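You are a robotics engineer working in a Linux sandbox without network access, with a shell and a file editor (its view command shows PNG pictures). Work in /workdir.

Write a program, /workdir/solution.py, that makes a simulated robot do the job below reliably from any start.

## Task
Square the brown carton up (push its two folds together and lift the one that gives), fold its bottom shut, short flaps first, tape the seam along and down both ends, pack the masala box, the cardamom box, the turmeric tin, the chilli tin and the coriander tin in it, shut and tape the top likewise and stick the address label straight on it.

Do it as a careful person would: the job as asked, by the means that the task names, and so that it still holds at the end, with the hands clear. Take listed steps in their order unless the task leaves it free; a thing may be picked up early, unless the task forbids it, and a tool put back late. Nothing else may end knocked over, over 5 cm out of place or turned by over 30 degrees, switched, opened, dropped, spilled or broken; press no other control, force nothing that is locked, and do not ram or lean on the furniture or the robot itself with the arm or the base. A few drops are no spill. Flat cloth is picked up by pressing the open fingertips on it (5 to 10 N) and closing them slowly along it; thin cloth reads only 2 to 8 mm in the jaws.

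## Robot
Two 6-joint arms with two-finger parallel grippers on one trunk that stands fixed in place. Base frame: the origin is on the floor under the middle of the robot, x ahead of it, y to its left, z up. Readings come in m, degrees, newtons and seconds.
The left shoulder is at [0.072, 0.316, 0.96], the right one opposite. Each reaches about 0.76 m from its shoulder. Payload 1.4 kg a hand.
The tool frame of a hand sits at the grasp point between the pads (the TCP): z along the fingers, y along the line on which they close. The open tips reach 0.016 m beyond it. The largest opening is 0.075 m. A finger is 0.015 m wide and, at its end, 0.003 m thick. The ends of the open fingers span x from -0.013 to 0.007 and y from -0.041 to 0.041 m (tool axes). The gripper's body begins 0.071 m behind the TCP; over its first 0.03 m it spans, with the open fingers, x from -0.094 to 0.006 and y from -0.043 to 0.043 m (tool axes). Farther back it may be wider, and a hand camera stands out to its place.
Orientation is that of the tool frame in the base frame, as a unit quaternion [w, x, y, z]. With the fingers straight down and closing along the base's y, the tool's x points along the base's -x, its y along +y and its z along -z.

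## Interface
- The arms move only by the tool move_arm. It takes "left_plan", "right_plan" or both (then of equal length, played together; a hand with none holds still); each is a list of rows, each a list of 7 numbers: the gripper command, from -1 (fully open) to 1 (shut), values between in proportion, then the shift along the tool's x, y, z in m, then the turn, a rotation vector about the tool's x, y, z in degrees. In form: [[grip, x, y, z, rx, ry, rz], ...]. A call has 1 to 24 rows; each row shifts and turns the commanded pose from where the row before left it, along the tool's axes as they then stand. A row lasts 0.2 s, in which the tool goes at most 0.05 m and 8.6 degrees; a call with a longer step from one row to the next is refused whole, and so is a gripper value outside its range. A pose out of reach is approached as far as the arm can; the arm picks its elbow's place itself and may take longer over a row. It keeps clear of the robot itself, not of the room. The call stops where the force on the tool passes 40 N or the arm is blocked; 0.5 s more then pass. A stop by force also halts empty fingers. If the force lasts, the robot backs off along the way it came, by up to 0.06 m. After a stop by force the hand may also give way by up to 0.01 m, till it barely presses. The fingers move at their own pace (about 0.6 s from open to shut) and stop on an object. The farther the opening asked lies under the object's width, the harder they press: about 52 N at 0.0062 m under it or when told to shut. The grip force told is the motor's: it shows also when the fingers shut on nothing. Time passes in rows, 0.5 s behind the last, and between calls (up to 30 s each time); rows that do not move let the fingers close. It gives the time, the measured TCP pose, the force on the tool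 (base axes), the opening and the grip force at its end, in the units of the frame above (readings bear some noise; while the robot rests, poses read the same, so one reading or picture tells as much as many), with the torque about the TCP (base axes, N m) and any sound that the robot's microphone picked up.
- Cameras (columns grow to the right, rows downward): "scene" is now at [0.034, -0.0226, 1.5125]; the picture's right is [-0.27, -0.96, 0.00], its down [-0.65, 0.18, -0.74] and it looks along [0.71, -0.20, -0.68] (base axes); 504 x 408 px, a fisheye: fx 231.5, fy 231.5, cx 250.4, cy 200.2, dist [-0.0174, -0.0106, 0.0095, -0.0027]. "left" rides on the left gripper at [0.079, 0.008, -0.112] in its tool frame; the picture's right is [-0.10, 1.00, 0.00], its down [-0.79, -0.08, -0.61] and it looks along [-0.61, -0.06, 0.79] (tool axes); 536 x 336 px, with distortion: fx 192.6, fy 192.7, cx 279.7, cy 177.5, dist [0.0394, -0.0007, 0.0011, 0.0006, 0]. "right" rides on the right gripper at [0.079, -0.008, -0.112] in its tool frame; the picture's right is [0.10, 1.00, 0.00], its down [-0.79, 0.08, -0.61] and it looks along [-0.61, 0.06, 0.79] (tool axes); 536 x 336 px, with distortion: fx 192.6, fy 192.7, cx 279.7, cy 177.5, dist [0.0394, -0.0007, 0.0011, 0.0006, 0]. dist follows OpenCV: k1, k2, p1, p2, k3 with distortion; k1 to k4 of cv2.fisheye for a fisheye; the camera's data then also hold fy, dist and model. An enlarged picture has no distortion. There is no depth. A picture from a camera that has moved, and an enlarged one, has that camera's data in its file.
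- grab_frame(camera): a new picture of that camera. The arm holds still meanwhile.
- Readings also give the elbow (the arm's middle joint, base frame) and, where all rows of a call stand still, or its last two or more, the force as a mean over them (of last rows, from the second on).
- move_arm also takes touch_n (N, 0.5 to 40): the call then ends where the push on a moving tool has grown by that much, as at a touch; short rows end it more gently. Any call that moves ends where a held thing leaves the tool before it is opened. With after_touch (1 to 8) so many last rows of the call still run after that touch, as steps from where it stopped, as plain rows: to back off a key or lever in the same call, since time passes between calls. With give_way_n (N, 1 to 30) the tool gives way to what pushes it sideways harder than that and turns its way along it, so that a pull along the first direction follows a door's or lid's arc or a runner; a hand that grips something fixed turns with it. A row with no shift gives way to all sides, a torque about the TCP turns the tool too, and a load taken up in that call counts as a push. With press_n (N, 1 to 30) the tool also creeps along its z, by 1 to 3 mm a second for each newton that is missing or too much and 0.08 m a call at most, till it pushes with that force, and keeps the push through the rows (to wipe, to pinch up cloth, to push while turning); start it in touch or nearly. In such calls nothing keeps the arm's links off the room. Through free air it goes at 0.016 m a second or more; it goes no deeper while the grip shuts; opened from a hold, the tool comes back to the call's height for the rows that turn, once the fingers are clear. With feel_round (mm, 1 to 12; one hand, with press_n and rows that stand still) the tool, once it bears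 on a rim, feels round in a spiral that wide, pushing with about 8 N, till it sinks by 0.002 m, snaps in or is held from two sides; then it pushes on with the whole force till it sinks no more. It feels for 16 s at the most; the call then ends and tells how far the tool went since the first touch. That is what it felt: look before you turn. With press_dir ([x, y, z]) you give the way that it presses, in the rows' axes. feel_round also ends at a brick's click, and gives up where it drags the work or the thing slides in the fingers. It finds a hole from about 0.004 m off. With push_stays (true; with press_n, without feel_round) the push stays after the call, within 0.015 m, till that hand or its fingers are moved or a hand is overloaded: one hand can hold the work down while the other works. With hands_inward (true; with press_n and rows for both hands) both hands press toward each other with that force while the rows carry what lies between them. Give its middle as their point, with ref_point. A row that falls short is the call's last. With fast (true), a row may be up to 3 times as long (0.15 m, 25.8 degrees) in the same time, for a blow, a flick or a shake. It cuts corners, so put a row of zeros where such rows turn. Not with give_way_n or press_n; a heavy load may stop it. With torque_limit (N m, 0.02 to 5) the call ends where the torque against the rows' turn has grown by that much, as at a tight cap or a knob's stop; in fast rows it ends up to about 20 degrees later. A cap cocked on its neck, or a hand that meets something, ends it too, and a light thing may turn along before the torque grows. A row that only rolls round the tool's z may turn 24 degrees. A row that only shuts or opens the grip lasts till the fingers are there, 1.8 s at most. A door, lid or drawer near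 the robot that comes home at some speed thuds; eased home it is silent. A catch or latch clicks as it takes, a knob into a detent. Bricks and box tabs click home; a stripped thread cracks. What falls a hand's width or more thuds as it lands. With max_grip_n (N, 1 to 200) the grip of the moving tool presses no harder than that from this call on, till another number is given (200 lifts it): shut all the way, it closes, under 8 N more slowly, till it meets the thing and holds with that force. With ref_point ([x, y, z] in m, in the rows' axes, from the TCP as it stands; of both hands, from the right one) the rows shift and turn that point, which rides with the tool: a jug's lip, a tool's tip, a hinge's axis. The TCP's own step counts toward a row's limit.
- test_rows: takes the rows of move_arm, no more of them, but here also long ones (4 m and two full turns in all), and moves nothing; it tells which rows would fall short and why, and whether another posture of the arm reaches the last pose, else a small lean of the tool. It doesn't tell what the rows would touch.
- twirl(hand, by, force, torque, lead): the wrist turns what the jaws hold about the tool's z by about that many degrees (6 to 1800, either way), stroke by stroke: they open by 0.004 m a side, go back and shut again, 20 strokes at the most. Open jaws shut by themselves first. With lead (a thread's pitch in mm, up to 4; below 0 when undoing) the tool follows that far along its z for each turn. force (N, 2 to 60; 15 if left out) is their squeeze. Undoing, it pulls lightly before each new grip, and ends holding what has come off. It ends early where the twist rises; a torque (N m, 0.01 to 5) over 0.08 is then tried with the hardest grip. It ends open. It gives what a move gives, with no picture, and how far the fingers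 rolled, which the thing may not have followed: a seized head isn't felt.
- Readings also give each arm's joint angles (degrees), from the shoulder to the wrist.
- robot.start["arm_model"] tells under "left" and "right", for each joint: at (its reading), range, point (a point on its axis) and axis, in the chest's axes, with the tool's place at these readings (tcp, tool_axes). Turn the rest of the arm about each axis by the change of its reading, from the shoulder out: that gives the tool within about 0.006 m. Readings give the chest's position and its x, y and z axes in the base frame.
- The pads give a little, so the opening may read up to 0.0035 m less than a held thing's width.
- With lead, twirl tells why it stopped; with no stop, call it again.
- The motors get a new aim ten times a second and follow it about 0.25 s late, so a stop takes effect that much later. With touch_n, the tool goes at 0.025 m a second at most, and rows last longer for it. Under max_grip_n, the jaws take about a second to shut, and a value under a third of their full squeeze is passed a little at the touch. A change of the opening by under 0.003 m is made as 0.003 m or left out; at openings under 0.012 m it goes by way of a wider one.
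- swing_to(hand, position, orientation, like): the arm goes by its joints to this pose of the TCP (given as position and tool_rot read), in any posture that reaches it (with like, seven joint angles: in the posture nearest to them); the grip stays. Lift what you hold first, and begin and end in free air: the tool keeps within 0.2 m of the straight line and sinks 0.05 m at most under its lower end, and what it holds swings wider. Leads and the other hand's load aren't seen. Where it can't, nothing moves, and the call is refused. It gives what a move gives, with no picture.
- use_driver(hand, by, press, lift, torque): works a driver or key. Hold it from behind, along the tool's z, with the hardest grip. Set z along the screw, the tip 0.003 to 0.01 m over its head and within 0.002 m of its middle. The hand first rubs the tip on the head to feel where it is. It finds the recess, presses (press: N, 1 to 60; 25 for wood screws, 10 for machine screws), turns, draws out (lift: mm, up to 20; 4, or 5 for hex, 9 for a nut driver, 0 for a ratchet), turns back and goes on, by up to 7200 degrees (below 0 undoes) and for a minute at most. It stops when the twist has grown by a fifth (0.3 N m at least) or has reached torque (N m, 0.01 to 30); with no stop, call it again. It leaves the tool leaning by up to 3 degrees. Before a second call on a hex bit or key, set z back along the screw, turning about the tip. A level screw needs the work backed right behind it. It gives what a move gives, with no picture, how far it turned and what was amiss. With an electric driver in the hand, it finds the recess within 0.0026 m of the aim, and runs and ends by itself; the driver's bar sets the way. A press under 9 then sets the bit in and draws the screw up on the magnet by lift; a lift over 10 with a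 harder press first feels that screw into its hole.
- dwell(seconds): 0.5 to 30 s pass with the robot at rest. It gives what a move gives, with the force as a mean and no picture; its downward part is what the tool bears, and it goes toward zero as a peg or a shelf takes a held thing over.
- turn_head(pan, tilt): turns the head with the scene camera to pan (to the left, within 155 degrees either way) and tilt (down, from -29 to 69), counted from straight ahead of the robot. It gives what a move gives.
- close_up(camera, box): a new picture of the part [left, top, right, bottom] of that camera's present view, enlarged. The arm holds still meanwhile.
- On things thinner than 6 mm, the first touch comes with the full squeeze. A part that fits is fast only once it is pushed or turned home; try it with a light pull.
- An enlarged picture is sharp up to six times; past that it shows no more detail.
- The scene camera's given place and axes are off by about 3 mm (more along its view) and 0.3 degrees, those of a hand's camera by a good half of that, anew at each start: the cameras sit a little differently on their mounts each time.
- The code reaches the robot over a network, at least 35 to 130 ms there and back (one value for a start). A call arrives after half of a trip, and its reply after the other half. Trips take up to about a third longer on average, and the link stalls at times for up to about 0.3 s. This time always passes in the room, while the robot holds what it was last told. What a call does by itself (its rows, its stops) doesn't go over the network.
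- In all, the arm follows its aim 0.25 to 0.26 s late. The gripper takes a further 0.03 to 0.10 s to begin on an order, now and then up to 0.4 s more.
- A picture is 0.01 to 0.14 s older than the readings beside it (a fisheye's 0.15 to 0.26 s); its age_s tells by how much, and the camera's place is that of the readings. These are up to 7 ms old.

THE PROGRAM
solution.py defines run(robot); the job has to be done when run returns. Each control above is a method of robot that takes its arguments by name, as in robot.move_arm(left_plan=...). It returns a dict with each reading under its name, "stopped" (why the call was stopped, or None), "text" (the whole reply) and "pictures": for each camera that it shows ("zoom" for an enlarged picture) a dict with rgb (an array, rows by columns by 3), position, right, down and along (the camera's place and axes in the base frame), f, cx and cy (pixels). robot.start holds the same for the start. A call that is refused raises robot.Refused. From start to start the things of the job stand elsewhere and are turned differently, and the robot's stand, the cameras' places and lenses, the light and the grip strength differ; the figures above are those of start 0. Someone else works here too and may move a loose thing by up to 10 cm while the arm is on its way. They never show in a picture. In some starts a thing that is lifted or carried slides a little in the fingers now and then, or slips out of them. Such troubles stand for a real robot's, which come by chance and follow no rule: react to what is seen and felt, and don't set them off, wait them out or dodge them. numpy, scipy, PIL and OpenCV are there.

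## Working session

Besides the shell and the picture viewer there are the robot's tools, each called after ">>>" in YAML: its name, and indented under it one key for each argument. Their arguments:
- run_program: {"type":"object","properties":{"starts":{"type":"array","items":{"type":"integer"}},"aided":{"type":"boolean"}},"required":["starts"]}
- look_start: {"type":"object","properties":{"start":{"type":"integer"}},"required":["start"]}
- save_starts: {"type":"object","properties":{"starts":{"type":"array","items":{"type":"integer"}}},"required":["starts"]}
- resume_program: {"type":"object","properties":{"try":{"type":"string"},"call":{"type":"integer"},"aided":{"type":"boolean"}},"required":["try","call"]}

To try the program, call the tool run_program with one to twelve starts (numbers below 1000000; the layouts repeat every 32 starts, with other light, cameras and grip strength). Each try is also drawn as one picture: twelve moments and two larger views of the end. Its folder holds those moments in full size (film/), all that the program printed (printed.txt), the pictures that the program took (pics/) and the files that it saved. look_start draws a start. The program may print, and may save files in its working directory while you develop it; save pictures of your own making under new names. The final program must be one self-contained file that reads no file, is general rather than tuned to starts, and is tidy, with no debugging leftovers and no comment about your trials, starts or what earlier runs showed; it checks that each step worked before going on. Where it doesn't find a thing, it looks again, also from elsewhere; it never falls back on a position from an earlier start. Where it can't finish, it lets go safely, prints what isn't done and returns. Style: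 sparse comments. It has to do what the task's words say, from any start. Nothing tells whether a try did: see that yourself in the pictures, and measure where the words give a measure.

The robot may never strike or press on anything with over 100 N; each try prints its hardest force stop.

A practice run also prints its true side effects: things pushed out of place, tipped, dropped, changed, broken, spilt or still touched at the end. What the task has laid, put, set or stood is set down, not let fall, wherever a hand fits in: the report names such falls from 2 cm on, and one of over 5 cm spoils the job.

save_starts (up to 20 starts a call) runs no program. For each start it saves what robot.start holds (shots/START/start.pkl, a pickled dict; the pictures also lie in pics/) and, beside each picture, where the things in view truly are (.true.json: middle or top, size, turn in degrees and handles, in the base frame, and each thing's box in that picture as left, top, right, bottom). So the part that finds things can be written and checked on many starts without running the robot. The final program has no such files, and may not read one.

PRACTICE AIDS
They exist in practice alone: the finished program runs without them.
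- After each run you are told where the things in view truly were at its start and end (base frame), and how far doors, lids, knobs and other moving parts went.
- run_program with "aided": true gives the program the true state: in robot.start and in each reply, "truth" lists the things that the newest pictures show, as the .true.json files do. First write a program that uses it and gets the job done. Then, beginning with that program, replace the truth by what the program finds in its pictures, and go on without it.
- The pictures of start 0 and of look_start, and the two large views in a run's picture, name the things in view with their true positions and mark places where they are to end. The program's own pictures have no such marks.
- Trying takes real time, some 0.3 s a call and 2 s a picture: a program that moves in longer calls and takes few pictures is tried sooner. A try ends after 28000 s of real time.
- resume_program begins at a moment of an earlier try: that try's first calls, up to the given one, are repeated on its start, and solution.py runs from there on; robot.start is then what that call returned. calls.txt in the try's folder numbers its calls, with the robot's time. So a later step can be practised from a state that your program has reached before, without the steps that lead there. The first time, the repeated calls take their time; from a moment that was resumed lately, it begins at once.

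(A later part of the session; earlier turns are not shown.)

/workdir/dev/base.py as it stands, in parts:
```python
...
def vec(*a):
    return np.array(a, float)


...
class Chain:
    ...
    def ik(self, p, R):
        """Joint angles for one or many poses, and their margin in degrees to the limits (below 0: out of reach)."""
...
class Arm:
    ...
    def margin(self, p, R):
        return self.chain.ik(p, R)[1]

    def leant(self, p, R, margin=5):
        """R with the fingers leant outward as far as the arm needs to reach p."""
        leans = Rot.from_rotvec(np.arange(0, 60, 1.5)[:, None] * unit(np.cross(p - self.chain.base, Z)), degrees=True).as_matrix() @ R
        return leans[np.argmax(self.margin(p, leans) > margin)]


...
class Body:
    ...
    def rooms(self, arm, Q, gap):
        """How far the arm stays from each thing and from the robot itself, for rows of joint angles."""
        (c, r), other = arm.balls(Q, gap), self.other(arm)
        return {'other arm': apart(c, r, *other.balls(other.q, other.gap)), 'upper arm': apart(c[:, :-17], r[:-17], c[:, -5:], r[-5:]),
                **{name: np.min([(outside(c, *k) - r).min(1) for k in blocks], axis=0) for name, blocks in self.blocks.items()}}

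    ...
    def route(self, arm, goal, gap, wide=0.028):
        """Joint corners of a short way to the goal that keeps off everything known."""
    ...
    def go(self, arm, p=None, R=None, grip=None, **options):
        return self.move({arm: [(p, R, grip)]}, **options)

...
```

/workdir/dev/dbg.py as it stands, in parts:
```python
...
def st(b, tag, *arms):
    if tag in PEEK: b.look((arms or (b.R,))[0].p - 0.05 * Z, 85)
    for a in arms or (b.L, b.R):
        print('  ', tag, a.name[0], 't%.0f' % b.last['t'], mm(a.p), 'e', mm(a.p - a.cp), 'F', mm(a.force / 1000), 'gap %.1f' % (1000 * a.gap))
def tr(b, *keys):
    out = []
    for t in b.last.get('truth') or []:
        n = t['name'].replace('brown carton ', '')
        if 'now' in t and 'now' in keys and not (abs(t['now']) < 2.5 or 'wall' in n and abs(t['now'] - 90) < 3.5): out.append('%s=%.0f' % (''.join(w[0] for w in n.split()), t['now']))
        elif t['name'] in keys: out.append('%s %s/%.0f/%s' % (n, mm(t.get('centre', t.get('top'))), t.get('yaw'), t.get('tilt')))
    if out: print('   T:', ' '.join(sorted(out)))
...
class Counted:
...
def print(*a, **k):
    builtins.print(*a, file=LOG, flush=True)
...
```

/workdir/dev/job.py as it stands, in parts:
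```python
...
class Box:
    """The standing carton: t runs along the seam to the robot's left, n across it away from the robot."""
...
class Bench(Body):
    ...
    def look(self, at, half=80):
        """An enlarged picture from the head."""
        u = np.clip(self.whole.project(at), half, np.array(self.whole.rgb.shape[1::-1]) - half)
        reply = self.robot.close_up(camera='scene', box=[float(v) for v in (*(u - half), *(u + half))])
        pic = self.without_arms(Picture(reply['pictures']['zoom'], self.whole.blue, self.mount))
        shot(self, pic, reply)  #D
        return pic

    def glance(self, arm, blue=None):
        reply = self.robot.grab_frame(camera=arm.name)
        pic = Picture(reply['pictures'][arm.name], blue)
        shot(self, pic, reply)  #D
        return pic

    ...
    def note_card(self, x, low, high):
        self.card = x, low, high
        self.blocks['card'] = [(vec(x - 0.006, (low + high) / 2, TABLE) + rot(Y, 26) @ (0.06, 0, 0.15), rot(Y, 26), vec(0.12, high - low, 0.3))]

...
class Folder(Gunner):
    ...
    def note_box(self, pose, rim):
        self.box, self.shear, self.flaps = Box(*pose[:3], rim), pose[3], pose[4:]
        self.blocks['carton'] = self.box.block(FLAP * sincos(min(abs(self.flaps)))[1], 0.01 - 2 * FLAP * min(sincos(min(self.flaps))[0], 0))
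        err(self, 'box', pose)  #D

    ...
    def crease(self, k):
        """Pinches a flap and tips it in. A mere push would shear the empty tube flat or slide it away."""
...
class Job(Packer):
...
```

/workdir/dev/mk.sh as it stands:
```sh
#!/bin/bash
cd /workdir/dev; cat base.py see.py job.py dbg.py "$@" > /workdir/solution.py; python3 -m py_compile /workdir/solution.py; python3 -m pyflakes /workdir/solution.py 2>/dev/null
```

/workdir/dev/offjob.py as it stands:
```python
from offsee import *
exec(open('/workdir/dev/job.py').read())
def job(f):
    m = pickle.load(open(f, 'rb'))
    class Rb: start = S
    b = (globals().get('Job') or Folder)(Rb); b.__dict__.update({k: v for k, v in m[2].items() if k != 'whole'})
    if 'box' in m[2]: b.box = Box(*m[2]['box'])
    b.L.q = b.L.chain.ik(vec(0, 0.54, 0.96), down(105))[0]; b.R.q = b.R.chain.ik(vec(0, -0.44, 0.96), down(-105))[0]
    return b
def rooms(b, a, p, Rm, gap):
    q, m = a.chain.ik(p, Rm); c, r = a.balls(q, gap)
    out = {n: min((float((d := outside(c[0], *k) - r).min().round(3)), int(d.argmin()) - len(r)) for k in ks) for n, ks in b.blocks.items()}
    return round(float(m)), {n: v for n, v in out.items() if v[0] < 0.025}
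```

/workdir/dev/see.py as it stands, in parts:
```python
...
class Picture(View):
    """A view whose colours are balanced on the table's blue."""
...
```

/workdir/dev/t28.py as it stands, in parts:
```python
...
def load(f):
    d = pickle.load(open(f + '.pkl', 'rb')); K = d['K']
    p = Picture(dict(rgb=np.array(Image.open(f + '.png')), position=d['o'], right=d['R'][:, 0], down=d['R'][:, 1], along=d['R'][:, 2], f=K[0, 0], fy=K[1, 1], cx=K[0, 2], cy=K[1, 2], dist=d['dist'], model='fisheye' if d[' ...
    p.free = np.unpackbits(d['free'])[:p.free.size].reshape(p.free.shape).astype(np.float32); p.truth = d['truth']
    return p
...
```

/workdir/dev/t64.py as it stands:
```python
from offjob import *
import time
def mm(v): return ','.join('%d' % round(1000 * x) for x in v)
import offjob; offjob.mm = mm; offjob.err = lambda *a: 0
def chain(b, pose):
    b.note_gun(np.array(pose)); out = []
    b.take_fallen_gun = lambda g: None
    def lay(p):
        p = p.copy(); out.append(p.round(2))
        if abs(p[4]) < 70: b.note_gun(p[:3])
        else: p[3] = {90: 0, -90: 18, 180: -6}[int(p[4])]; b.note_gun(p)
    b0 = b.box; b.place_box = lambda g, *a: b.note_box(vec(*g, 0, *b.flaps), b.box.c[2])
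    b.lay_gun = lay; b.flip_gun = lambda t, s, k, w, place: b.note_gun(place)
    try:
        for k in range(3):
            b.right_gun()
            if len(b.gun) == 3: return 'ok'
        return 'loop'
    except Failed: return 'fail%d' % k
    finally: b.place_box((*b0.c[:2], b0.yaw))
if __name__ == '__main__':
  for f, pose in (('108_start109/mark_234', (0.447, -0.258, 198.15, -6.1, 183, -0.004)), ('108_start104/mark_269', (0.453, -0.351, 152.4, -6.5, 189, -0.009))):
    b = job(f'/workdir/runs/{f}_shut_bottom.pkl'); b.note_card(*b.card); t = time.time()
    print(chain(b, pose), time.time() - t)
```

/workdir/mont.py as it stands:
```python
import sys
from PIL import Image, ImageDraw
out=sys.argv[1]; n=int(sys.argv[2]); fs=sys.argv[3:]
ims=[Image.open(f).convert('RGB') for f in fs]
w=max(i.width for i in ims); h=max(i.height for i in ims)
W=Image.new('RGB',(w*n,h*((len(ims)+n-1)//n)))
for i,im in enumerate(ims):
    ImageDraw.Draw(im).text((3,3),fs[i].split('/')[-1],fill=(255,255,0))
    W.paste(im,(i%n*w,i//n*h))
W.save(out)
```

>>> run_program:
  starts: [110,111,112,113,114,138]
  aided: true

```text
start 110: the program ran to its end; ended at 1039 s after 313 calls; force stops 0; side effects: none; picture: runs/122_start110/film.png
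truly, at the start (base frame, m): brown carton middle [0.515, 0.075, 0.742], turned -90.0 degrees; masala box middle [0.608, 0.466, 0.758], turned -94.0 degrees; brown carton inside top [0.47, 0.075, 0.818], turned -90.0 degrees; cardamom box middle [0.425, 0.246, 0.758], turned -176.0 degrees; turmeric tin middle [0.513, 0.424, 0.76], turned 39.0 degrees; chilli tin middle [0.425, 0.464, 0.76], turned 73.0 degrees; coriander tin middle [0.395, 0.382, 0.76], turned 3.0 degrees; address label middle [0.505, -0.43, 0.815], turned -90.0 degrees; brown carton back bottom flap middle [0.426, -0.075, 0.751], turned to 0.0 degrees (shut 90.0, open 0.0); brown carton front bottom flap middle [0.426, 0.075, 0.742], turned to 0.0 degrees (shut 90.0, open 0.0); brown carton left bottom flap middle [0.43, 0.11, 0.748], turned to 0.0 degrees (shut 90.0, open 0.0); brown carton back wall middle [0.515, -0.075, 0.751], turned to 178.0 degrees (shut 90.0, open 0.0); brown carton left wall middle [0.515, 0.11, 0.748], turned to 2.0 degrees (shut 90.0, open 0.0); brown carton back top flap middle [0.604, -0.075, 0.751], turned to 0.0 degrees (shut 90.0, open 0.0); brown carton front top flap middle [0.604, 0.075, 0.742], turned to 0.0 degrees (shut 90.0, open 0.0); brown carton left top flap middle [0.6, 0.11, 0.748], turned to 0.0 degrees (shut 90.0, open 0.0)
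truly, at the end (base frame, m): brown carton middle [0.554, 0.062, 0.866], turned 130.0 degrees; masala box middle [0.608, 0.466, 0.758], turned -94.0 degrees; brown carton inside top [0.495, 0.013, 0.911], turned 130.0 degrees; cardamom box middle [0.379, 0.552, 0.758], turned -140.0 degrees; turmeric tin middle [0.513, 0.424, 0.76], turned 39.0 degrees; chilli tin middle [0.425, 0.464, 0.76], turned 73.0 degrees; coriander tin middle [0.395, 0.382, 0.76], turned 3.0 degrees; address label middle [0.505, -0.43, 0.815], turned -90.0 degrees; red tape gun middle [0.372, -0.242, 0.769], turned -67.0 degrees
truly, parts that move: brown carton back bottom flap turns from 90 (shut) to 0 (open) degrees: 0 at the start, -36.5 to 3 on the way, -13.9 at the end; brown carton front bottom flap turns from 90 (shut) to 0 (open) degrees: 0 at the start, -6.4 to 56.9 on the way, 26.4 at the end; brown carton left bottom flap turns from 90 (shut) to 0 (open) degrees: 0 at the start, -3.5 to 172 on the way, 95.5 at the end; brown carton back wall turns from 90 (shut) to 0 (open) degrees: 178 at the start, 45 to 178 on the way, 92.6 at the end; brown carton left wall turns from 90 (shut) to 0 (open) degrees: 2 at the start, 2 to 135 on the way, 87.4 at the end; brown carton back top flap turns from 90 (shut) to 0 (open) degrees: 0 at the start, -17.4 to 1.4 on the way, -2.8 at the end; brown carton front top flap turns from 90 (shut) to 0 (open) degrees: 0 at the start, -0.6 to 2.8 on the way, 0.1 at the end; brown carton left top flap turns from 90 (shut) to 0 (open) degrees: 0 at the start, 0 to 0 on the way, -0 at the end
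FAILED shut_bottom the carton does not stay square and in its place

start 111: the program ran to its end; ended at 950 s after 302 calls; force stops 2, the hardest at 54 N; side effects: none; picture: runs/122_start111/film.png
truly, at the start (base frame, m): brown carton middle [0.431, 0.067, 0.742], turned -58.0 degrees; masala box middle [0.636, 0.187, 0.758], turned -135.0 degrees; brown carton inside top [0.394, 0.043, 0.818], turned -58.0 degrees; cardamom box middle [0.438, 0.385, 0.758], turned -70.0 degrees; turmeric tin middle [0.299, 0.347, 0.76], turned -52.0 degrees; chilli tin middle [0.423, 0.284, 0.76], turned -41.0 degrees; coriander tin middle [0.345, 0.448, 0.76], turned 140.0 degrees; address label middle [0.458, -0.487, 0.815], turned -112.0 degrees; brown carton left bottom flap middle [0.341, 0.051, 0.748], turned to 0.0 degrees (shut 90.0, open 0.0); brown carton front bottom flap middle [0.356, 0.02, 0.742], turned to 0.0 degrees (shut 90.0, open 0.0); brown carton back bottom flap middle [0.436, -0.107, 0.751], turned to 0.0 degrees (shut 90.0, open 0.0); brown carton left wall middle [0.413, 0.096, 0.748], turned to 2.0 degrees (shut 90.0, open 0.0); brown carton back wall middle [0.511, -0.06, 0.751], turned to 178.0 degrees (shut 90.0, open 0.0); brown carton left top flap middle [0.485, 0.142, 0.748], turned to 0.0 degrees (shut 90.0, open 0.0); brown carton front top flap middle [0.507, 0.114, 0.742], turned to 0.0 degrees (shut 90.0, open 0.0); brown carton back top flap middle [0.586, -0.013, 0.751], turned to 0.0 degrees (shut 90.0, open 0.0)
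truly, at the end (base frame, m): brown carton middle [0.44, 0.139, 0.853], turned -95.0 degrees; masala box middle [0.567, 0.327, 0.758], turned -156.0 degrees; brown carton inside top [0.389, 0.066, 0.857], turned -95.0 degrees; cardamom box middle [0.398, 0.35, 0.758], turned -69.0 degrees; turmeric tin middle [0.299, 0.347, 0.76], turned -52.0 degrees; chilli tin middle [0.426, 0.511, 0.76], turned 20.0 degrees; coriander tin middle [0.345, 0.448, 0.76], turned 140.0 degrees; address label middle [0.458, -0.487, 0.815], turned -112.0 degrees; red tape gun middle [0.365, -0.25, 0.769], turned -47.0 degrees
truly, parts that move: brown carton left bottom flap turns from 90 (shut) to 0 (open) degrees: 0 at the start, -3.3 to 172 on the way, 77.9 at the end; brown carton front bottom flap turns from 90 (shut) to 0 (open) degrees: 0 at the start, -9.3 to 1.2 on the way, -1.4 at the end; brown carton back bottom flap turns from 90 (shut) to 0 (open) degrees: 0 at the start, -24 to 6.6 on the way, -2.5 at the end; brown carton left wall turns from 90 (shut) to 0 (open) degrees: 2 at the start, 2 to 135 on the way, 87.2 at the end; brown carton back wall turns from 90 (shut) to 0 (open) degrees: 178 at the start, 45 to 178 on the way, 92.8 at the end; brown carton left top flap turns from 90 (shut) to 0 (open) degrees: 0 at the start, -1.4 to 0 on the way, -0.9 at the end; brown carton front top flap turns from 90 (shut) to 0 (open) degrees: 0 at the start, 0 to 9.5 on the way, 3.1 at the end; brown carton back top flap turns from 90 (shut) to 0 (open) degrees: 0 at the start, -12.4 to 0.8 on the way, -0.1 at the end
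FAILED shut_short stopped in row 2 (right hand): the force on the tool passed its limit at 41 N (the readings are from after the stop); the commanded pose is now the measured one

start 112: the program ran to its end; ended at 1025 s after 317 calls; force stops 0; side effects: none; picture: runs/122_start112/film.png
truly, at the start (base frame, m): brown carton middle [0.461, 0.041, 0.742], turned -86.0 degrees; masala box middle [0.44, 0.517, 0.758], turned -88.0 degrees; brown carton inside top [0.417, 0.038, 0.818], turned -86.0 degrees; cardamom box middle [0.684, 0.34, 0.758], turned -21.0 degrees; turmeric tin middle [0.406, 0.28, 0.76], turned 53.0 degrees; chilli tin middle [0.499, 0.299, 0.76], turned -104.0 degrees; coriander tin middle [0.645, 0.072, 0.76], turned 161.0 degrees; address label middle [0.595, -0.447, 0.815], turned -126.0 degrees; brown carton back bottom flap middle [0.384, -0.115, 0.751], turned to 0.0 degrees (shut 90.0, open 0.0); brown carton front bottom flap middle [0.373, 0.035, 0.742], turned to 0.0 degrees (shut 90.0, open 0.0); brown carton left bottom flap middle [0.374, 0.07, 0.748], turned to 0.0 degrees (shut 90.0, open 0.0); brown carton back wall middle [0.473, -0.108, 0.751], turned to 178.0 degrees (shut 90.0, open 0.0); brown carton left wall middle [0.459, 0.076, 0.748], turned to 2.0 degrees (shut 90.0, open 0.0); brown carton left top flap middle [0.543, 0.083, 0.748], turned to 0.0 degrees (shut 90.0, open 0.0); brown carton back top flap middle [0.561, -0.101, 0.751], turned to 0.0 degrees (shut 90.0, open 0.0); brown carton front top flap middle [0.55, 0.048, 0.742], turned to 0.0 degrees (shut 90.0, open 0.0)
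truly, at the end (base frame, m): brown carton middle [0.522, 0.041, 0.866], turned 166.0 degrees; masala box middle [0.44, 0.517, 0.758], turned -88.0 degrees; brown carton inside top [0.504, -0.034, 0.911], turned 166.0 degrees; cardamom box middle [0.684, 0.34, 0.758], turned -21.0 degrees; turmeric tin middle [0.369, 0.399, 0.76], turned 77.0 degrees; chilli tin middle [0.474, 0.403, 0.76], turned -89.0 degrees; coriander tin middle [0.376, 0.605, 0.76], turned -129.0 degrees; address label middle [0.595, -0.447, 0.815], turned -126.0 degrees
truly, parts that move: brown carton back bottom flap turns from 90 (shut) to 0 (open) degrees: 0 at the start, -29.7 to 0.4 on the way, -7.9 at the end; brown carton front bottom flap turns from 90 (shut) to 0 (open) degrees: 0 at the start, -2.9 to 58.6 on the way, 29 at the end; brown carton left bottom flap turns from 90 (shut) to 0 (open) degrees: 0 at the start, -0.2 to 172 on the way, 95.3 at the end; brown carton back wall turns from 90 (shut) to 0 (open) degrees: 178 at the start, 45 to 178 on the way, 92.6 at the end; brown carton left wall turns from 90 (shut) to 0 (open) degrees: 2 at the start, 2 to 135 on the way, 87.4 at the end; brown carton left top flap turns from 90 (shut) to 0 (open) degrees: 0 at the start, -1.1 to 0 on the way, -1 at the end; brown carton back top flap turns from 90 (shut) to 0 (open) degrees: 0 at the start, -0.7 to 2.1 on the way, 1.4 at the end; brown carton front top flap turns from 90 (shut) to 0 (open) degrees: 0 at the start, 0 to 1.2 on the way, 0.5 at the end
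FAILED shut_bottom the carton does not stay square and in its place

start 113: the program ran to its end; ended at 1435 s after 474 calls; force stops 0; side effects: none; picture: runs/122_start113/film.png
truly, at the start (base frame, m): brown carton middle [0.465, 0.025, 0.742], turned -90.0 degrees; masala box middle [0.57, 0.201, 0.758], turned -77.0 degrees; brown carton inside top [0.42, 0.025, 0.818], turned -90.0 degrees; cardamom box middle [0.698, 0.267, 0.758], turned -117.0 degrees; turmeric tin middle [0.371, 0.303, 0.76], turned 104.0 degrees; chilli tin middle [0.678, 0.163, 0.76], turned -179.0 degrees; coriander tin middle [0.449, 0.427, 0.76], turned 6.0 degrees; address label middle [0.455, -0.48, 0.815], turned -90.0 degrees; brown carton back bottom flap middle [0.376, -0.125, 0.751], turned to 0.0 degrees (shut 90.0, open 0.0); brown carton front bottom flap middle [0.376, 0.025, 0.742], turned to 0.0 degrees (shut 90.0, open 0.0); brown carton left bottom flap middle [0.38, 0.06, 0.748], turned to 0.0 degrees (shut 90.0, open 0.0); brown carton back wall middle [0.465, -0.125, 0.751], turned to 178.0 degrees (shut 90.0, open 0.0); brown carton left wall middle [0.465, 0.06, 0.748], turned to 2.0 degrees (shut 90.0, open 0.0); brown carton back top flap middle [0.554, -0.125, 0.751], turned to 0.0 degrees (shut 90.0, open 0.0); brown carton front top flap middle [0.554, 0.025, 0.742], turned to 0.0 degrees (shut 90.0, open 0.0); brown carton left top flap middle [0.55, 0.06, 0.748], turned to 0.0 degrees (shut 90.0, open 0.0)
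truly, at the end (base frame, m): brown carton middle [0.492, -0.214, 0.78], turned 2.0 degrees; masala box middle [0.461, 0.533, 0.758], turned -152.0 degrees; cardamom box middle [0.698, 0.267, 0.758], turned -117.0 degrees; turmeric tin middle [0.356, 0.373, 0.76], turned 117.0 degrees; chilli tin middle [0.36, 0.474, 0.76], turned -135.0 degrees; coriander tin middle [0.449, 0.427, 0.76], turned 6.0 degrees; address label middle [0.455, -0.48, 0.815], turned -90.0 degrees
truly, parts that move: brown carton back bottom flap turns from 90 (shut) to 0 (open) degrees: 0 at the start, -6.8 to 90.5 on the way, 90.1 at the end; brown carton front bottom flap turns from 90 (shut) to 0 (open) degrees: 0 at the start, -6.2 to 90.4 on the way, 90.4 at the end; brown carton left bottom flap turns from 90 (shut) to 0 (open) degrees: 0 at the start, -1.6 to 172 on the way, 92.8 at the end; brown carton back wall turns from 90 (shut) to 0 (open) degrees: 178 at the start, 45 to 178 on the way, 92.5 at the end; brown carton left wall turns from 90 (shut) to 0 (open) degrees: 2 at the start, 2 to 135 on the way, 87.5 at the end; brown carton back top flap turns from 90 (shut) to 0 (open) degrees: 0 at the start, -6.8 to 14.7 on the way, 0.8 at the end; brown carton front top flap turns from 90 (shut) to 0 (open) degrees: 0 at the start, -1 to 14.4 on the way, 3.7 at the end; brown carton left top flap turns from 90 (shut) to 0 (open) degrees: 0 at the start, -1.3 to 1.4 on the way, 1.4 at the end
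FAILED turn_over the carton could not be turned over

start 114: the program ran to its end; ended at 623 s after 200 calls; force stops 0; side effects: none; picture: runs/122_start114/film.png
truly, at the start (base frame, m): brown carton middle [0.432, 0.093, 0.742], turned -83.0 degrees; masala box middle [0.344, 0.291, 0.758], turned -139.0 degrees; brown carton inside top [0.388, 0.088, 0.818], turned -83.0 degrees; cardamom box middle [0.543, 0.33, 0.758], turned -26.0 degrees; turmeric tin middle [0.456, 0.517, 0.76], turned 68.0 degrees; chilli tin middle [0.601, 0.501, 0.76], turned -167.0 degrees; coriander tin middle [0.63, 0.204, 0.76], turned -175.0 degrees; address label middle [0.521, -0.416, 0.815], turned -78.0 degrees; brown carton back bottom flap middle [0.363, -0.067, 0.751], turned to 0.0 degrees (shut 90.0, open 0.0); brown carton front bottom flap middle [0.344, 0.082, 0.742], turned to 0.0 degrees (shut 90.0, open 0.0); brown carton left bottom flap middle [0.344, 0.117, 0.748], turned to 0.0 degrees (shut 90.0, open 0.0); brown carton back wall middle [0.451, -0.056, 0.751], turned to 178.0 degrees (shut 90.0, open 0.0); brown carton left wall middle [0.428, 0.128, 0.748], turned to 2.0 degrees (shut 90.0, open 0.0); brown carton back top flap middle [0.539, -0.045, 0.751], turned to 0.0 degrees (shut 90.0, open 0.0); brown carton front top flap middle [0.521, 0.104, 0.742], turned to 0.0 degrees (shut 90.0, open 0.0); brown carton left top flap middle [0.512, 0.138, 0.748], turned to 0.0 degrees (shut 90.0, open 0.0)
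truly, at the end (base frame, m): brown carton middle [0.441, 0.06, 0.866], turned 135.0 degrees; masala box middle [0.326, 0.599, 0.758], turned -131.0 degrees; brown carton inside top [0.387, 0.006, 0.911], turned 135.0 degrees; cardamom box middle [0.346, 0.482, 0.758], turned 33.0 degrees; turmeric tin middle [0.456, 0.517, 0.76], turned 68.0 degrees; chilli tin middle [0.601, 0.501, 0.76], turned -167.0 degrees; coriander tin middle [0.52, 0.45, 0.76], turned -148.0 degrees; address label middle [0.521, -0.416, 0.815], turned -78.0 degrees; red tape gun middle [0.37, -0.242, 0.769], turned -74.0 degrees
truly, parts that move: brown carton back bottom flap turns from 90 (shut) to 0 (open) degrees: 0 at the start, -28.1 to 11.5 on the way, 1.4 at the end; brown carton front bottom flap turns from 90 (shut) to 0 (open) degrees: 0 at the start, -6.2 to 0.9 on the way, -1.1 at the end; brown carton left bottom flap turns from 90 (shut) to 0 (open) degrees: 0 at the start, 0 to 0 on the way, 0 at the end; brown carton back wall turns from 90 (shut) to 0 (open) degrees: 178 at the start, 45 to 178 on the way, 103.8 at the end; brown carton left wall turns from 90 (shut) to 0 (open) degrees: 2 at the start, 2 to 118.9 on the way, 76.2 at the end; brown carton back top flap turns from 90 (shut) to 0 (open) degrees: 0 at the start, 0 to 0.5 on the way, 0.5 at the end; brown carton front top flap turns from 90 (shut) to 0 (open) degrees: 0 at the start, 0 to 1.5 on the way, 1.5 at the end; brown carton left top flap turns from 90 (shut) to 0 (open) degrees: 0 at the start, -1.4 to 0 on the way, -1.4 at the end
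FAILED crease_flaps the short flaps do not fold

start 138: the program ran to its end; ended at 3535 s after 956 calls; force stops 0; side effects: none; picture: runs/122_start138/film.png
truly, at the start (base frame, m): brown carton middle [0.299, 0.005, 0.742], turned -86.0 degrees; masala box middle [0.449, 0.351, 0.758], turned 169.0 degrees; brown carton inside top [0.254, 0.002, 0.818], turned -86.0 degrees; cardamom box middle [0.447, 0.221, 0.758], turned -93.0 degrees; turmeric tin middle [0.349, 0.209, 0.76], turned 146.0 degrees; chilli tin middle [0.287, 0.407, 0.76], turned -92.0 degrees; coriander tin middle [0.589, 0.303, 0.76], turned 146.0 degrees; address label middle [0.345, -0.5, 0.815], turned -75.0 degrees; brown carton left wall middle [0.297, 0.04, 0.748], turned to 2.0 degrees (shut 90.0, open 0.0); brown carton front bottom flap middle [0.21, -0.001, 0.742], turned to 0.0 degrees (shut 90.0, open 0.0); brown carton left bottom flap middle [0.212, 0.034, 0.748], turned to 0.0 degrees (shut 90.0, open 0.0); brown carton back wall middle [0.309, -0.144, 0.751], turned to 178.0 degrees (shut 90.0, open 0.0); brown carton back bottom flap middle [0.221, -0.15, 0.751], turned to 0.0 degrees (shut 90.0, open 0.0); brown carton left top flap middle [0.381, 0.046, 0.748], turned to 0.0 degrees (shut 90.0, open 0.0); brown carton front top flap middle [0.388, 0.011, 0.742], turned to 0.0 degrees (shut 90.0, open 0.0); brown carton back top flap middle [0.398, -0.138, 0.751], turned to 0.0 degrees (shut 90.0, open 0.0)
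truly, at the end (base frame, m): brown carton middle [0.476, 0.053, 0.866], turned 139.0 degrees; masala box middle [0.449, 0.388, 0.758], turned -169.0 degrees; cardamom box middle [0.417, 0.492, 0.758], turned 28.0 degrees; turmeric tin middle [0.292, 0.5, 0.76], turned -152.0 degrees; chilli tin middle [0.287, 0.407, 0.76], turned -92.0 degrees; coriander tin middle [0.589, 0.303, 0.76], turned 146.0 degrees; address label middle [0.345, -0.5, 0.815], turned -75.0 degrees; label feeder middle [0.37, -0.494, 0.777], turned -75.0 degrees; red tape gun middle [0.369, -0.261, 0.769], turned -51.0 degrees
truly, parts that move: brown carton left wall turns from 90 (shut) to 0 (open) degrees: 2 at the start, 2 to 135 on the way, 87.4 at the end; brown carton front bottom flap turns from 90 (shut) to 0 (open) degrees: 0 at the start, -2.7 to 90.5 on the way, 46.2 at the end; brown carton left bottom flap turns from 90 (shut) to 0 (open) degrees: 0 at the start, -0.8 to 172 on the way, 96.5 at the end; brown carton back wall turns from 90 (shut) to 0 (open) degrees: 178 at the start, 45 to 178 on the way, 92.6 at the end; brown carton back bottom flap turns from 90 (shut) to 0 (open) degrees: 0 at the start, -24.7 to 90.5 on the way, 45.7 at the end; brown carton left top flap turns from 90 (shut) to 0 (open) degrees: 0 at the start, 0 to 2.1 on the way, 1.1 at the end; brown carton front top flap turns from 90 (shut) to 0 (open) degrees: 0 at the start, -5.3 to 5 on the way, 1.3 at the end; brown carton back top flap turns from 90 (shut) to 0 (open) degrees: 0 at the start, -1.6 to 2 on the way, -0.4 at the end
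FAILED tape_seam the seam is not taped
```

```bash
cd /workdir; ./sm 122
```

```text
## 122_start110
=square@67;=park_gun@84;=stand_tube@100;=crease_flaps@143;=shut_short@181;UPSET crease a flap was missed;UPSET crease a flap was missed;UPSET shear_back a flap was missed;UPSET shear_back a flap was missed;UPSET shear_back a flap was missed;UPSET shear_back a flap was missed;UPSET shear_back a flap was missed;UPSET shear_back a flap was missed;FAILED shut_bottom the carton does not stay square and in its place;
## 122_start111
=square@94;=park_gun@108;=stand_tube@125;fetch 585,-108,993 -61 -57 0 0;UPSET crease a flap was missed;UPSET crease a flap was missed;=crease_flaps@220;UPSET nip (1,) a short flap was missed;UPSET nip (1,) a short flap was missed; [t=898.9] STOP 2 (right hand): force at 54 N ;UPSET nip (1,) 2 (right hand): force at 54 N ; [t=933.0] STOP 2 (right hand): force at 41 N ;UPSET nip (1,) 2 (right hand): force at 41 N ;FAILED shut_short 2 (right hand): force at 41 N ;
## 122_start112
=square@89;=park_gun@107;=stand_tube@124;=crease_flaps@151;=shut_short@191;UPSET crease a flap was missed;UPSET crease a flap was missed;UPSET shear_back a flap was missed;UPSET shear_back a flap was missed;UPSET shear_back a flap was missed;UPSET shear_back a flap was missed;UPSET shear_back a flap was missed;UPSET shear_back a flap was missed;FAILED shut_bottom the carton does not stay square and in its place;
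## 122_start113
=square@90;=park_gun@106;UPSET raise_tube 6 (right hand): the held thing left the tool;=stand_tube@119;fetch 445,-98,993 -130 -47 0 0;=crease_flaps@191;UPSET nip (-1,) a short flap was missed;fetch 315,-30,993 -87 -119 0 0;=shut_short@259;=shut_bottom@298;=tape_seam@382;POSTURE on end;UPSET stand_upright the flap was missed;POSTURE on end;UPSET stand_upright the flap was missed;POSTURE on end;UPSET stand_upright the flap was missed;POSTURE on end;UPSET stand_upright the flap was missed;POSTURE on end;UPSET stand_upright the flap was missed;POSTURE on end;UPSET stand_upright the flap was missed;POSTURE on end;UPSET stand_upright the flap was missed;POSTURE on end;FAILED turn_over the carton could not be turned over;
## 122_start114
=square@108;=park_gun@124;=stand_tube@140;fetch 432,-97,993 -119 -119 0 0;UPSET crease a flap was missed;UPSET crease a flap was missed;UPSET crease a flap was missed;FAILED crease_flaps the short flaps do not fold;
## 122_start138
=square@85;=park_gun@100; [t=341.1] right hand out of reach, : row 2 (row 2: joint 4 at its end (1 is at the shoulder); short by 0.008 m and 0.0 degre;UPSET raise_tube right hand out of reach, ;=stand_tube@117;=crease_flaps@158;=shut_short@199;=shut_bottom@242;UPSET lay_tape the roller is not to be seen;AGAIN the seam is not taped;UPSET lay_tape the roller is not to be seen;AGAIN the seam is not taped;UPSET lay_tape the roller is not to be seen;AGAIN the seam is not taped;UPSET lay_tape the roller is not to be seen;AGAIN the seam is not taped;FAILED tape_seam the seam is not taped;
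```

```bash
cd /workdir; ./lg1 122 114 '== park_gun' 70
```

```text
== park_gun @124 t=373 cpu=120
seen tube 388,33 0,85 err -1,0 -0.5 None
 flap r t394 283,108,940 e 7,3,10 F 1,1,-1 gap 3.0
 T: bbf=-28 bc 392,211,754/-87/7 bw=131 rw=49
pitch 40
 hung r t399 451,4,1012 e 11,-6,7 F -4,-4,2 gap 2.7
 T: bbf=-12 bc 463,146,857/-113/72 bw=147 rw=33
 set r t406 410,-69,985 e 2,-13,8 F 2,0,14 gap 2.9
 T: bbf=12 bc 553,-17,869/154/89 bw=116 lw=64 rbf=-3 rw=64
stands [21778. -inf] [ 0.4945 -0.056 150.625 27.125 -3.75 2.5 0. 2.5 ]
seen box 494,-56 151,27,-4,2,0,2 err 2,-3 0.6 90
== stand_tube @140 t=422 cpu=134
fetch 432,-97,993 -119 -119 0 0
 flap r t439 436,-97,981 e 4,0,2 F 0,1,1 gap 2.7
 T: bbf=8 bc 544,-18,866/152/89 bw=115 lw=65 rw=65
pitch 88
 set r t444 370,-35,978 e -4,-8,1 F 3,4,4 gap 2.7
 T: bbf=11 bc 478,39,866/154/89 bw=115 lw=65 rw=65
seen box 425,-1 154,25,-4,2,0,2 err 1,-2 0.3 90
 both l t487 482,47,979 e -2,-1,2 F -5,2,0 gap 2.9
 both r t487 368,-47,977 e 2,2,0 F 0,1,3 gap 2.7
 T: bc 476,42,866/155/90 bw=114 fbf=-6 lw=66 rw=66
 bent l t490 436,89,980 e 5,-2,3 F 6,-4,5 gap 2.7
 bent r t490 443,-60,980 e 4,1,3 F -5,-2,-1 gap 2.6
 T: bc 431,82,868/154/90 bw=61 fbf=-6 lw=119 rw=119
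seen box 432,6 154,1,-4,4,-1,2 err 1,-1 -0.2 90
UPSET crease a flap was missed
seen box 419,13 153,11,-4,4,-1,1 err 1,0 0.1 90
UPSET crease a flap was missed
seen box 397,19 144,13,-2,2,0,0 err 1,1 0.1 90
UPSET crease a flap was missed
seen box 375,23 134,14,0,0,0,0 err 0,2 -0.5 90
FAILED crease_flaps the short flaps do not fold
 T: bc 441,60,866/135/90
```

```bash
cd /workdir; ./lg1 122 112 '== shut_short' 40; echo; ./lg1 122 110 '== shut_short' 26; grep "^table" runs/122_*/log.txt
```

```text
== shut_short @191 t=571 cpu=178
 crease l t592 338,86,947 e -1,0,2 F 0,2,4 gap 2.6
 T: bbf=-7 bc 450,78,873/154/93 fbf=59 lbf=96 rbf=96
 T: bbf=-7 bc 453,92,878/154/94 fbf=33 lbf=96 rbf=96
 T: bbf=-7 bc 453,95,866/155/90 fbf=28 lbf=96 rbf=96
 T: bbf=-7 bc 453,95,866/155/90 fbf=28 lbf=96 rbf=96
seen box 415,27 156,0,90,90,27,-6 err -6,1 0.6 90
UPSET crease a flap was missed
seen box 419,15 161,0,90,90,27,-6 err -6,1 0.3 90
UPSET crease a flap was missed
seen box 414,-4 167,0,90,90,11,5 err -10,-7 -2.4 90
 both l t714 432,67,976 e 1,-3,0 F -1,0,2 gap 0.0
 both r t714 397,-79,980 e 1,-1,3 F -1,0,1 gap 2.6
 T: bbf=-7 bc 448,75,867/166/90 fbf=27 lbf=96 rbf=96
UPSET shear_back a flap was missed
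seen box 421,-17 166,-25,10,40,0,5 err -41,-13 0.3 90
 both l t772 410,56,980 e 4,-1,3 F -2,1,3 gap 0.0
 both r t772 441,-89,981 e 4,3,4 F 0,1,4 gap 2.6
 T: bbf=-8 bc 472,72,866/166/90 fbf=34 lbf=95 rbf=96
UPSET shear_back a flap was missed
seen box 442,-20 165,1,20,50,10,6 err -7,-8 -2.8 90
 both l t828 463,53,976 e 0,0,-1 F -2,1,1 gap 0.0
 both r t828 420,-95,976 e -1,-2,-1 F -1,0,1 gap 2.6
 T: bbf=-6 bc 474,57,867/166/90 fbf=28 lbf=95 rbf=96
UPSET shear_back a flap was missed
seen box 447,-30 166,-26,14,41,0,5 err -43,-13 -0.2 90
 both l t885 436,41,984 e 5,-3,7 F -2,1,4 gap 0.0
 both r t885 469,-101,980 e 6,4,3 F 0,1,2 gap 2.6
 T: bbf=-8 bc 497,61,866/166/90 fbf=35 lbf=95 rbf=96
UPSET shear_back a flap was missed
seen box 470,-32 164,-1,66,46,11,5 err -6,-7 -3.6 90
 both l t940 486,44,977 e -3,3,0 F -4,2,0 gap 0.0
 both r t940 451,-106,978 e 1,0,1 F 0,0,1 gap 2.6
 T: bbf=-7 bc 501,48,867/164/90 fbf=28 lbf=95 rbf=96
UPSET shear_back a flap was missed
seen box 477,-39 163,-31,11,42,0,0 err -44,-13 -1.0 90
 both l t995 462,35,981 e 4,0,4 F -5,2,2 gap 0.0
 both r t995 500,-109,978 e 5,4,1 F 1,1,3 gap 2.6
 T: bbf=-8 bc 531,53,867/163/90 fbf=38 lbf=95 rbf=96
UPSET shear_back a flap was missed

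== shut_short @181 t=582 cpu=188
 crease l t601 383,79,954 e 3,-2,10 F 0,0,5 gap 2.6
 T: bbf=-5 bc 486,55,868/144/90 fbf=57 lbf=96 rbf=96
 T: bbf=-5 bc 487,68,868/146/90 fbf=30 lbf=96 rbf=96
 T: bbf=-5 bc 486,67,866/146/90 fbf=26 lbf=96 rbf=96
 T: bbf=-5 bc 486,67,866/146/90 fbf=26 lbf=96 rbf=96
seen box 437,6 146,0,90,90,25,-2 err -6,2 -0.4 90
UPSET crease a flap was missed
seen box 440,-2 150,0,90,90,26,-5 err -4,2 0.3 90
UPSET crease a flap was missed
seen box 481,25 144,0,90,90,24,-19 err -6,-1 0.2 90
 both l t720 526,86,978 e 1,0,1 F -5,2,-1 gap 0.0
 both r t720 436,-35,978 e 0,2,1 F -1,0,0 gap 2.6
 T: bbf=-6 bc 538,83,867/142/89 fbf=27 lbf=96 rbf=95
UPSET shear_back a flap was missed
seen box 483,27 142,5,40,38,22,-12 err -4,-3 0.4 90
 both l t777 534,84,978 e -1,0,2 F 0,0,1 gap 0.0
 both r t777 431,-29,975 e 0,-1,-2 F 2,3,0 gap 2.6
 T: bbf=-5 bc 538,85,867/141/90 fbf=26 lbf=96 rbf=95
UPSET shear_back a flap was missed
seen box 484,31 140,5,45,36,24,-14 err -3,-3 0.4 90
 both l t836 535,85,977 e -2,0,0 F -3,2,0 gap 0.0
 both r t836 432,-22,978 e 1,0,2 F -2,-2,1 gap 2.6
 T: bbf=-4 bc 544,86,867/138/90 fbf=27 lbf=96 rbf=95
UPSET shear_back a flap was missed
seen box 483,30 138,5,44,35,22,-11 err -6,-2 0.2 90
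runs/122_start110/log.txt:table 0.329 [-0.708  0.704] [ 0.796 -0.216  0.224] [-5.9 -0.5  5.7 -2.9  2.3 -0.7]
runs/122_start111/log.txt:table 0.233 [-0.752  0.652] [ 0.68  -0.336  0.104] [-1.1  0.3 -4.2  0.2 -4.  -0.6]
runs/122_start112/log.txt:table 0.325 [-0.696  0.7  ] [ 0.784 -0.196  0.24 ] [ 0.3 -2.1  1.2 -3.9 -3.7  4.2]
runs/122_start113/log.txt:table 0.281 [-0.744  0.648] [ 0.744 -0.268  0.172] [ 0.7  0.5 -4.8  0.4 -4.2 -6. ]
runs/122_start114/log.txt:table 0.281 [-0.644  0.744] [ 0.74  -0.22   0.224] [-3.3  1.9  1.4  1.1  0.2 -1.9]
runs/122_start138/log.txt:table 0.193 [-0.752  0.648] [ 0.576 -0.28   0.164] [-3.1  1.  -2.2  2.8 -1.4  1.1]
```

```bash
cd /workdir/dev; cat > t67.py <<'EOF'
from t64 import *
b = job(f'/workdir/runs/122_start114/mark_140_stand_tube.pkl'); b.note_card(*b.card)
b.note_box(vec(0.432, 0.006, 154, 1, -4, 4, -1, 2), b.box.c[2])
class Stop(Exception): pass
def travel(goals):
    for a, (p, R, g) in goals.items():
        t = time.time(); gap = 0.045
        way = b.route(a, a.chain.ik(p, a.leant(p, R, 0))[0], gap)
        Q = np.vstack([np.linspace(u, v, 2 + int(np.abs(v - u).max() / 0.17))[1:] for u, v in zip(way, way[1:])])
        print(round(time.time() - t, 1), a.margin(p, R), np.degrees(way).round())
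        for k, v in b.rooms(a, Q, gap).items():
            if v.min() < 0.035: print(k, mm(v), v.min())
    raise Stop
b.travel = travel
for k in (0, 3):
    with suppress(Stop): b.crease(k)
EOF
python3 t67.py; grep -c . /workdir/runs/122_start114/calls.txt; sed -n 160,182p /workdir/runs/122_start114/calls.txt | tr '\n' ';'
```

```text
0.8 37.872260163937334 [[-111.  -17.  123.   73.   90.   -6.]
 [ -89.  -16.  117.   79.   96.  -22.]
 [  43.   -2.   99.   26.   92.  -14.]
 [  52.    1.  103.   32.   85.  -11.]]
trunk 27,27,27,27,27,27,27,27,27,27,27,27,27,27,27,27,27,27 0.02720000000000005
carton 321,322,324,326,327,328,326,325,322,301,251,202,155,102,63,63,78,13 0.012937705862339723
0.9 31.504675670444172 [[-104.    4.  105.   71.   90.    1.]
 [-106.    5.   97.   66.   84.    1.]
 [  67.  -20.  129.  -14.  132.   21.]
 [  70.  -17.  143.  -12.  131.   19.]]
trunk 27,27,27,27,27,27,27,27,27,27,27,27,27,27,27,27,27,27,27,27,27 0.02720000000000005
carton 320,317,314,311,308,305,301,298,273,234,192,150,109,75,61,63,72,89,115,50,9 0.00894776506587751
200
160 486.7 s move_arm;161 489.5 s move_arm;162 491.2 s move_arm;163 492.6 s move_arm;164 493.6 s move_arm;165 494.4 s move_arm;166 503.2 s move_arm;167 506.8 s move_arm;168 515.9 s move_arm;169 519.3 s move_arm;170 519.5 s close_up;171 530.0 s move_arm;172 533.8 s move_arm;173 534.8 s move_arm;174 536.5 s move_arm;175 538.0 s move_arm;176 539.0 s move_arm;177 540.4 s move_arm;178 549.4 s move_arm;179 553.0 s move_arm;180 553.1 s close_up;181 563.5 s move_arm;182 567.4 s move_arm;
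```

```bash
cd /workdir/dev; cat > e7.py <<'EOF'
def load_mark(b, f):
    _, name, d, arms, n = pickle.load(open(glob.glob(f'/workdir/runs/{f}*.pkl')[0], 'rb'))
    w = Picture.__new__(Picture); w.__dict__.update(d['whole']); d['whole'] = w
    if d.get('box'): d['box'] = Box(*d['box'])
    b.__dict__.update(d); b.note_card(*b.card)
def run(robot):
    b = Job(robot); b.robot = Counted(robot); load_mark(b, '122_start114/mark_140')
    a = b.R
    b.look(a.p - 0.03 * Z, 60); b.glance(a, b.whole.blue); tr(b, 'now', 'brown carton'); st(b, 'at', a)
    for k in range(2):
        b.go(a, a.cp + 0.03 * a.R[:, 2], step=0.014)
        b.look(a.p - 0.03 * Z, 60); b.glance(a, b.whole.blue); tr(b, 'now', 'brown carton'); st(b, 'at', a)
EOF
./mk.sh e7.py
```

```text
(no output)
```

>>> resume_program:
  try: "122_start114"
  call: 173
  aided: true

```text
start 114: the program ran to its end; ended at 539 s after 8 calls; force stops 0; side effects: spice carton right bottom is still touched; picture: runs/123_start114/film.png
truly, at the start (base frame, m): brown carton middle [0.432, 0.093, 0.742], turned -83.0 degrees; masala box middle [0.344, 0.291, 0.758], turned -139.0 degrees; brown carton inside top [0.388, 0.088, 0.818], turned -83.0 degrees; cardamom box middle [0.543, 0.33, 0.758], turned -26.0 degrees; turmeric tin middle [0.456, 0.517, 0.76], turned 68.0 degrees; chilli tin middle [0.601, 0.501, 0.76], turned -167.0 degrees; coriander tin middle [0.63, 0.204, 0.76], turned -175.0 degrees; address label middle [0.521, -0.416, 0.815], turned -78.0 degrees; brown carton back bottom flap middle [0.363, -0.067, 0.751], turned to 0.0 degrees (shut 90.0, open 0.0); brown carton front bottom flap middle [0.344, 0.082, 0.742], turned to 0.0 degrees (shut 90.0, open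 0.0); brown carton left bottom flap middle [0.344, 0.117, 0.748], turned to 0.0 degrees (shut 90.0, open 0.0); brown carton back wall middle [0.451, -0.056, 0.751], turned to 178.0 degrees (shut 90.0, open 0.0); brown carton left wall middle [0.428, 0.128, 0.748], turned to 2.0 degrees (shut 90.0, open 0.0); brown carton back top flap middle [0.539, -0.045, 0.751], turned to 0.0 degrees (shut 90.0, open 0.0); brown carton front top flap middle [0.521, 0.104, 0.742], turned to 0.0 degrees (shut 90.0, open 0.0); brown carton left top flap middle [0.512, 0.138, 0.748], turned to 0.0 degrees (shut 90.0, open 0.0)
truly, at the end (base frame, m): brown carton middle [0.465, 0.075, 0.866], turned 153.0 degrees; masala box middle [0.326, 0.599, 0.758], turned -131.0 degrees; brown carton inside top [0.43, 0.006, 0.911], turned 153.0 degrees; cardamom box middle [0.346, 0.482, 0.758], turned 33.0 degrees; turmeric tin middle [0.456, 0.517, 0.76], turned 68.0 degrees; chilli tin middle [0.601, 0.501, 0.76], turned -167.0 degrees; coriander tin middle [0.52, 0.45, 0.76], turned -148.0 degrees; brown carton right bottom flap middle [0.319, 0.065, 0.951], turned to -1.6 degrees (shut 90.0, open 0.0); brown carton back bottom flap middle [0.373, -0.048, 0.955], turned to 1.4 degrees (shut 90.0, open 0.0); brown carton right wall middle [0.319, 0.064, 0.866], turned to 79.9 degrees (shut 90.0, open 0.0); brown carton back wall middle [0.373, -0.049, 0.866], turned to 100.1 degrees (shut 90.0, open 0.0); brown carton front bottom flap middle [0.465, 0.075, 0.955], turned to -1.1 degrees (shut 90.0, open 0.0); brown carton right top flap middle [0.32, 0.064, 0.782], turned to 1.0 degrees (shut 90.0, open 0.0); brown carton left bottom flap middle [0.519, -0.038, 0.951], turned to 0.0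 degrees (shut 90.0, open 0.0); brown carton back top flap middle [0.373, -0.048, 0.778], turned to 0.5 degrees (shut 90.0, open 0.0); brown carton left wall middle [0.519, -0.038, 0.866], turned to 79.9 degrees (shut 90.0, open 0.0)
truly, parts that move: brown carton back bottom flap turns from 90 (shut) to 0 (open) degrees: 0 at the start, -28.1 to 11.5 on the way, 1.4 at the end; brown carton front bottom flap turns from 90 (shut) to 0 (open) degrees: 0 at the start, -6.2 to 0.9 on the way, -1.1 at the end; brown carton left bottom flap turns from 90 (shut) to 0 (open) degrees: 0 at the start, 0 to 0 on the way, 0 at the end; brown carton back wall turns from 90 (shut) to 0 (open) degrees: 178 at the start, 45 to 178 on the way, 100.1 at the end; brown carton left wall turns from 90 (shut) to 0 (open) degrees: 2 at the start, 2 to 135 on the way, 79.9 at the end; brown carton back top flap turns from 90 (shut) to 0 (open) degrees: 0 at the start, 0 to 0.5 on the way, 0.5 at the end; brown carton front top flap turns from 90 (shut) to 0 (open) degrees: 0 at the start, 0 to 8.9 on the way, 1.4 at the end; brown carton left top flap turns from 90 (shut) to 0 (open) degrees: 0 at the start, -5.5 to 0 on the way, -1.4 at the end
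```

```bash
cd /workdir; ./lg1 123 114; python3 mont.py /tmp/a.png 3 runs/123_start114/p00{1,3,5,2,4,6}*.png
```

```text
 T: bc 466,75,866/154/90 bw=95 lw=85 rw=85
 at r t535 318,24,1018 e 0,0,0 F -3,-3,-2 gap 44.6
 T: bc 466,75,866/154/90 bw=97 lw=83 rw=83
 at r t536 324,38,992 e -4,-5,-4 F -2,-3,-1 gap 44.6
 T: bc 465,75,866/153/90 bw=100 lw=80 rw=80
 at r t538 334,55,971 e -3,-6,-3 F -1,-2,-1 gap 44.6
```

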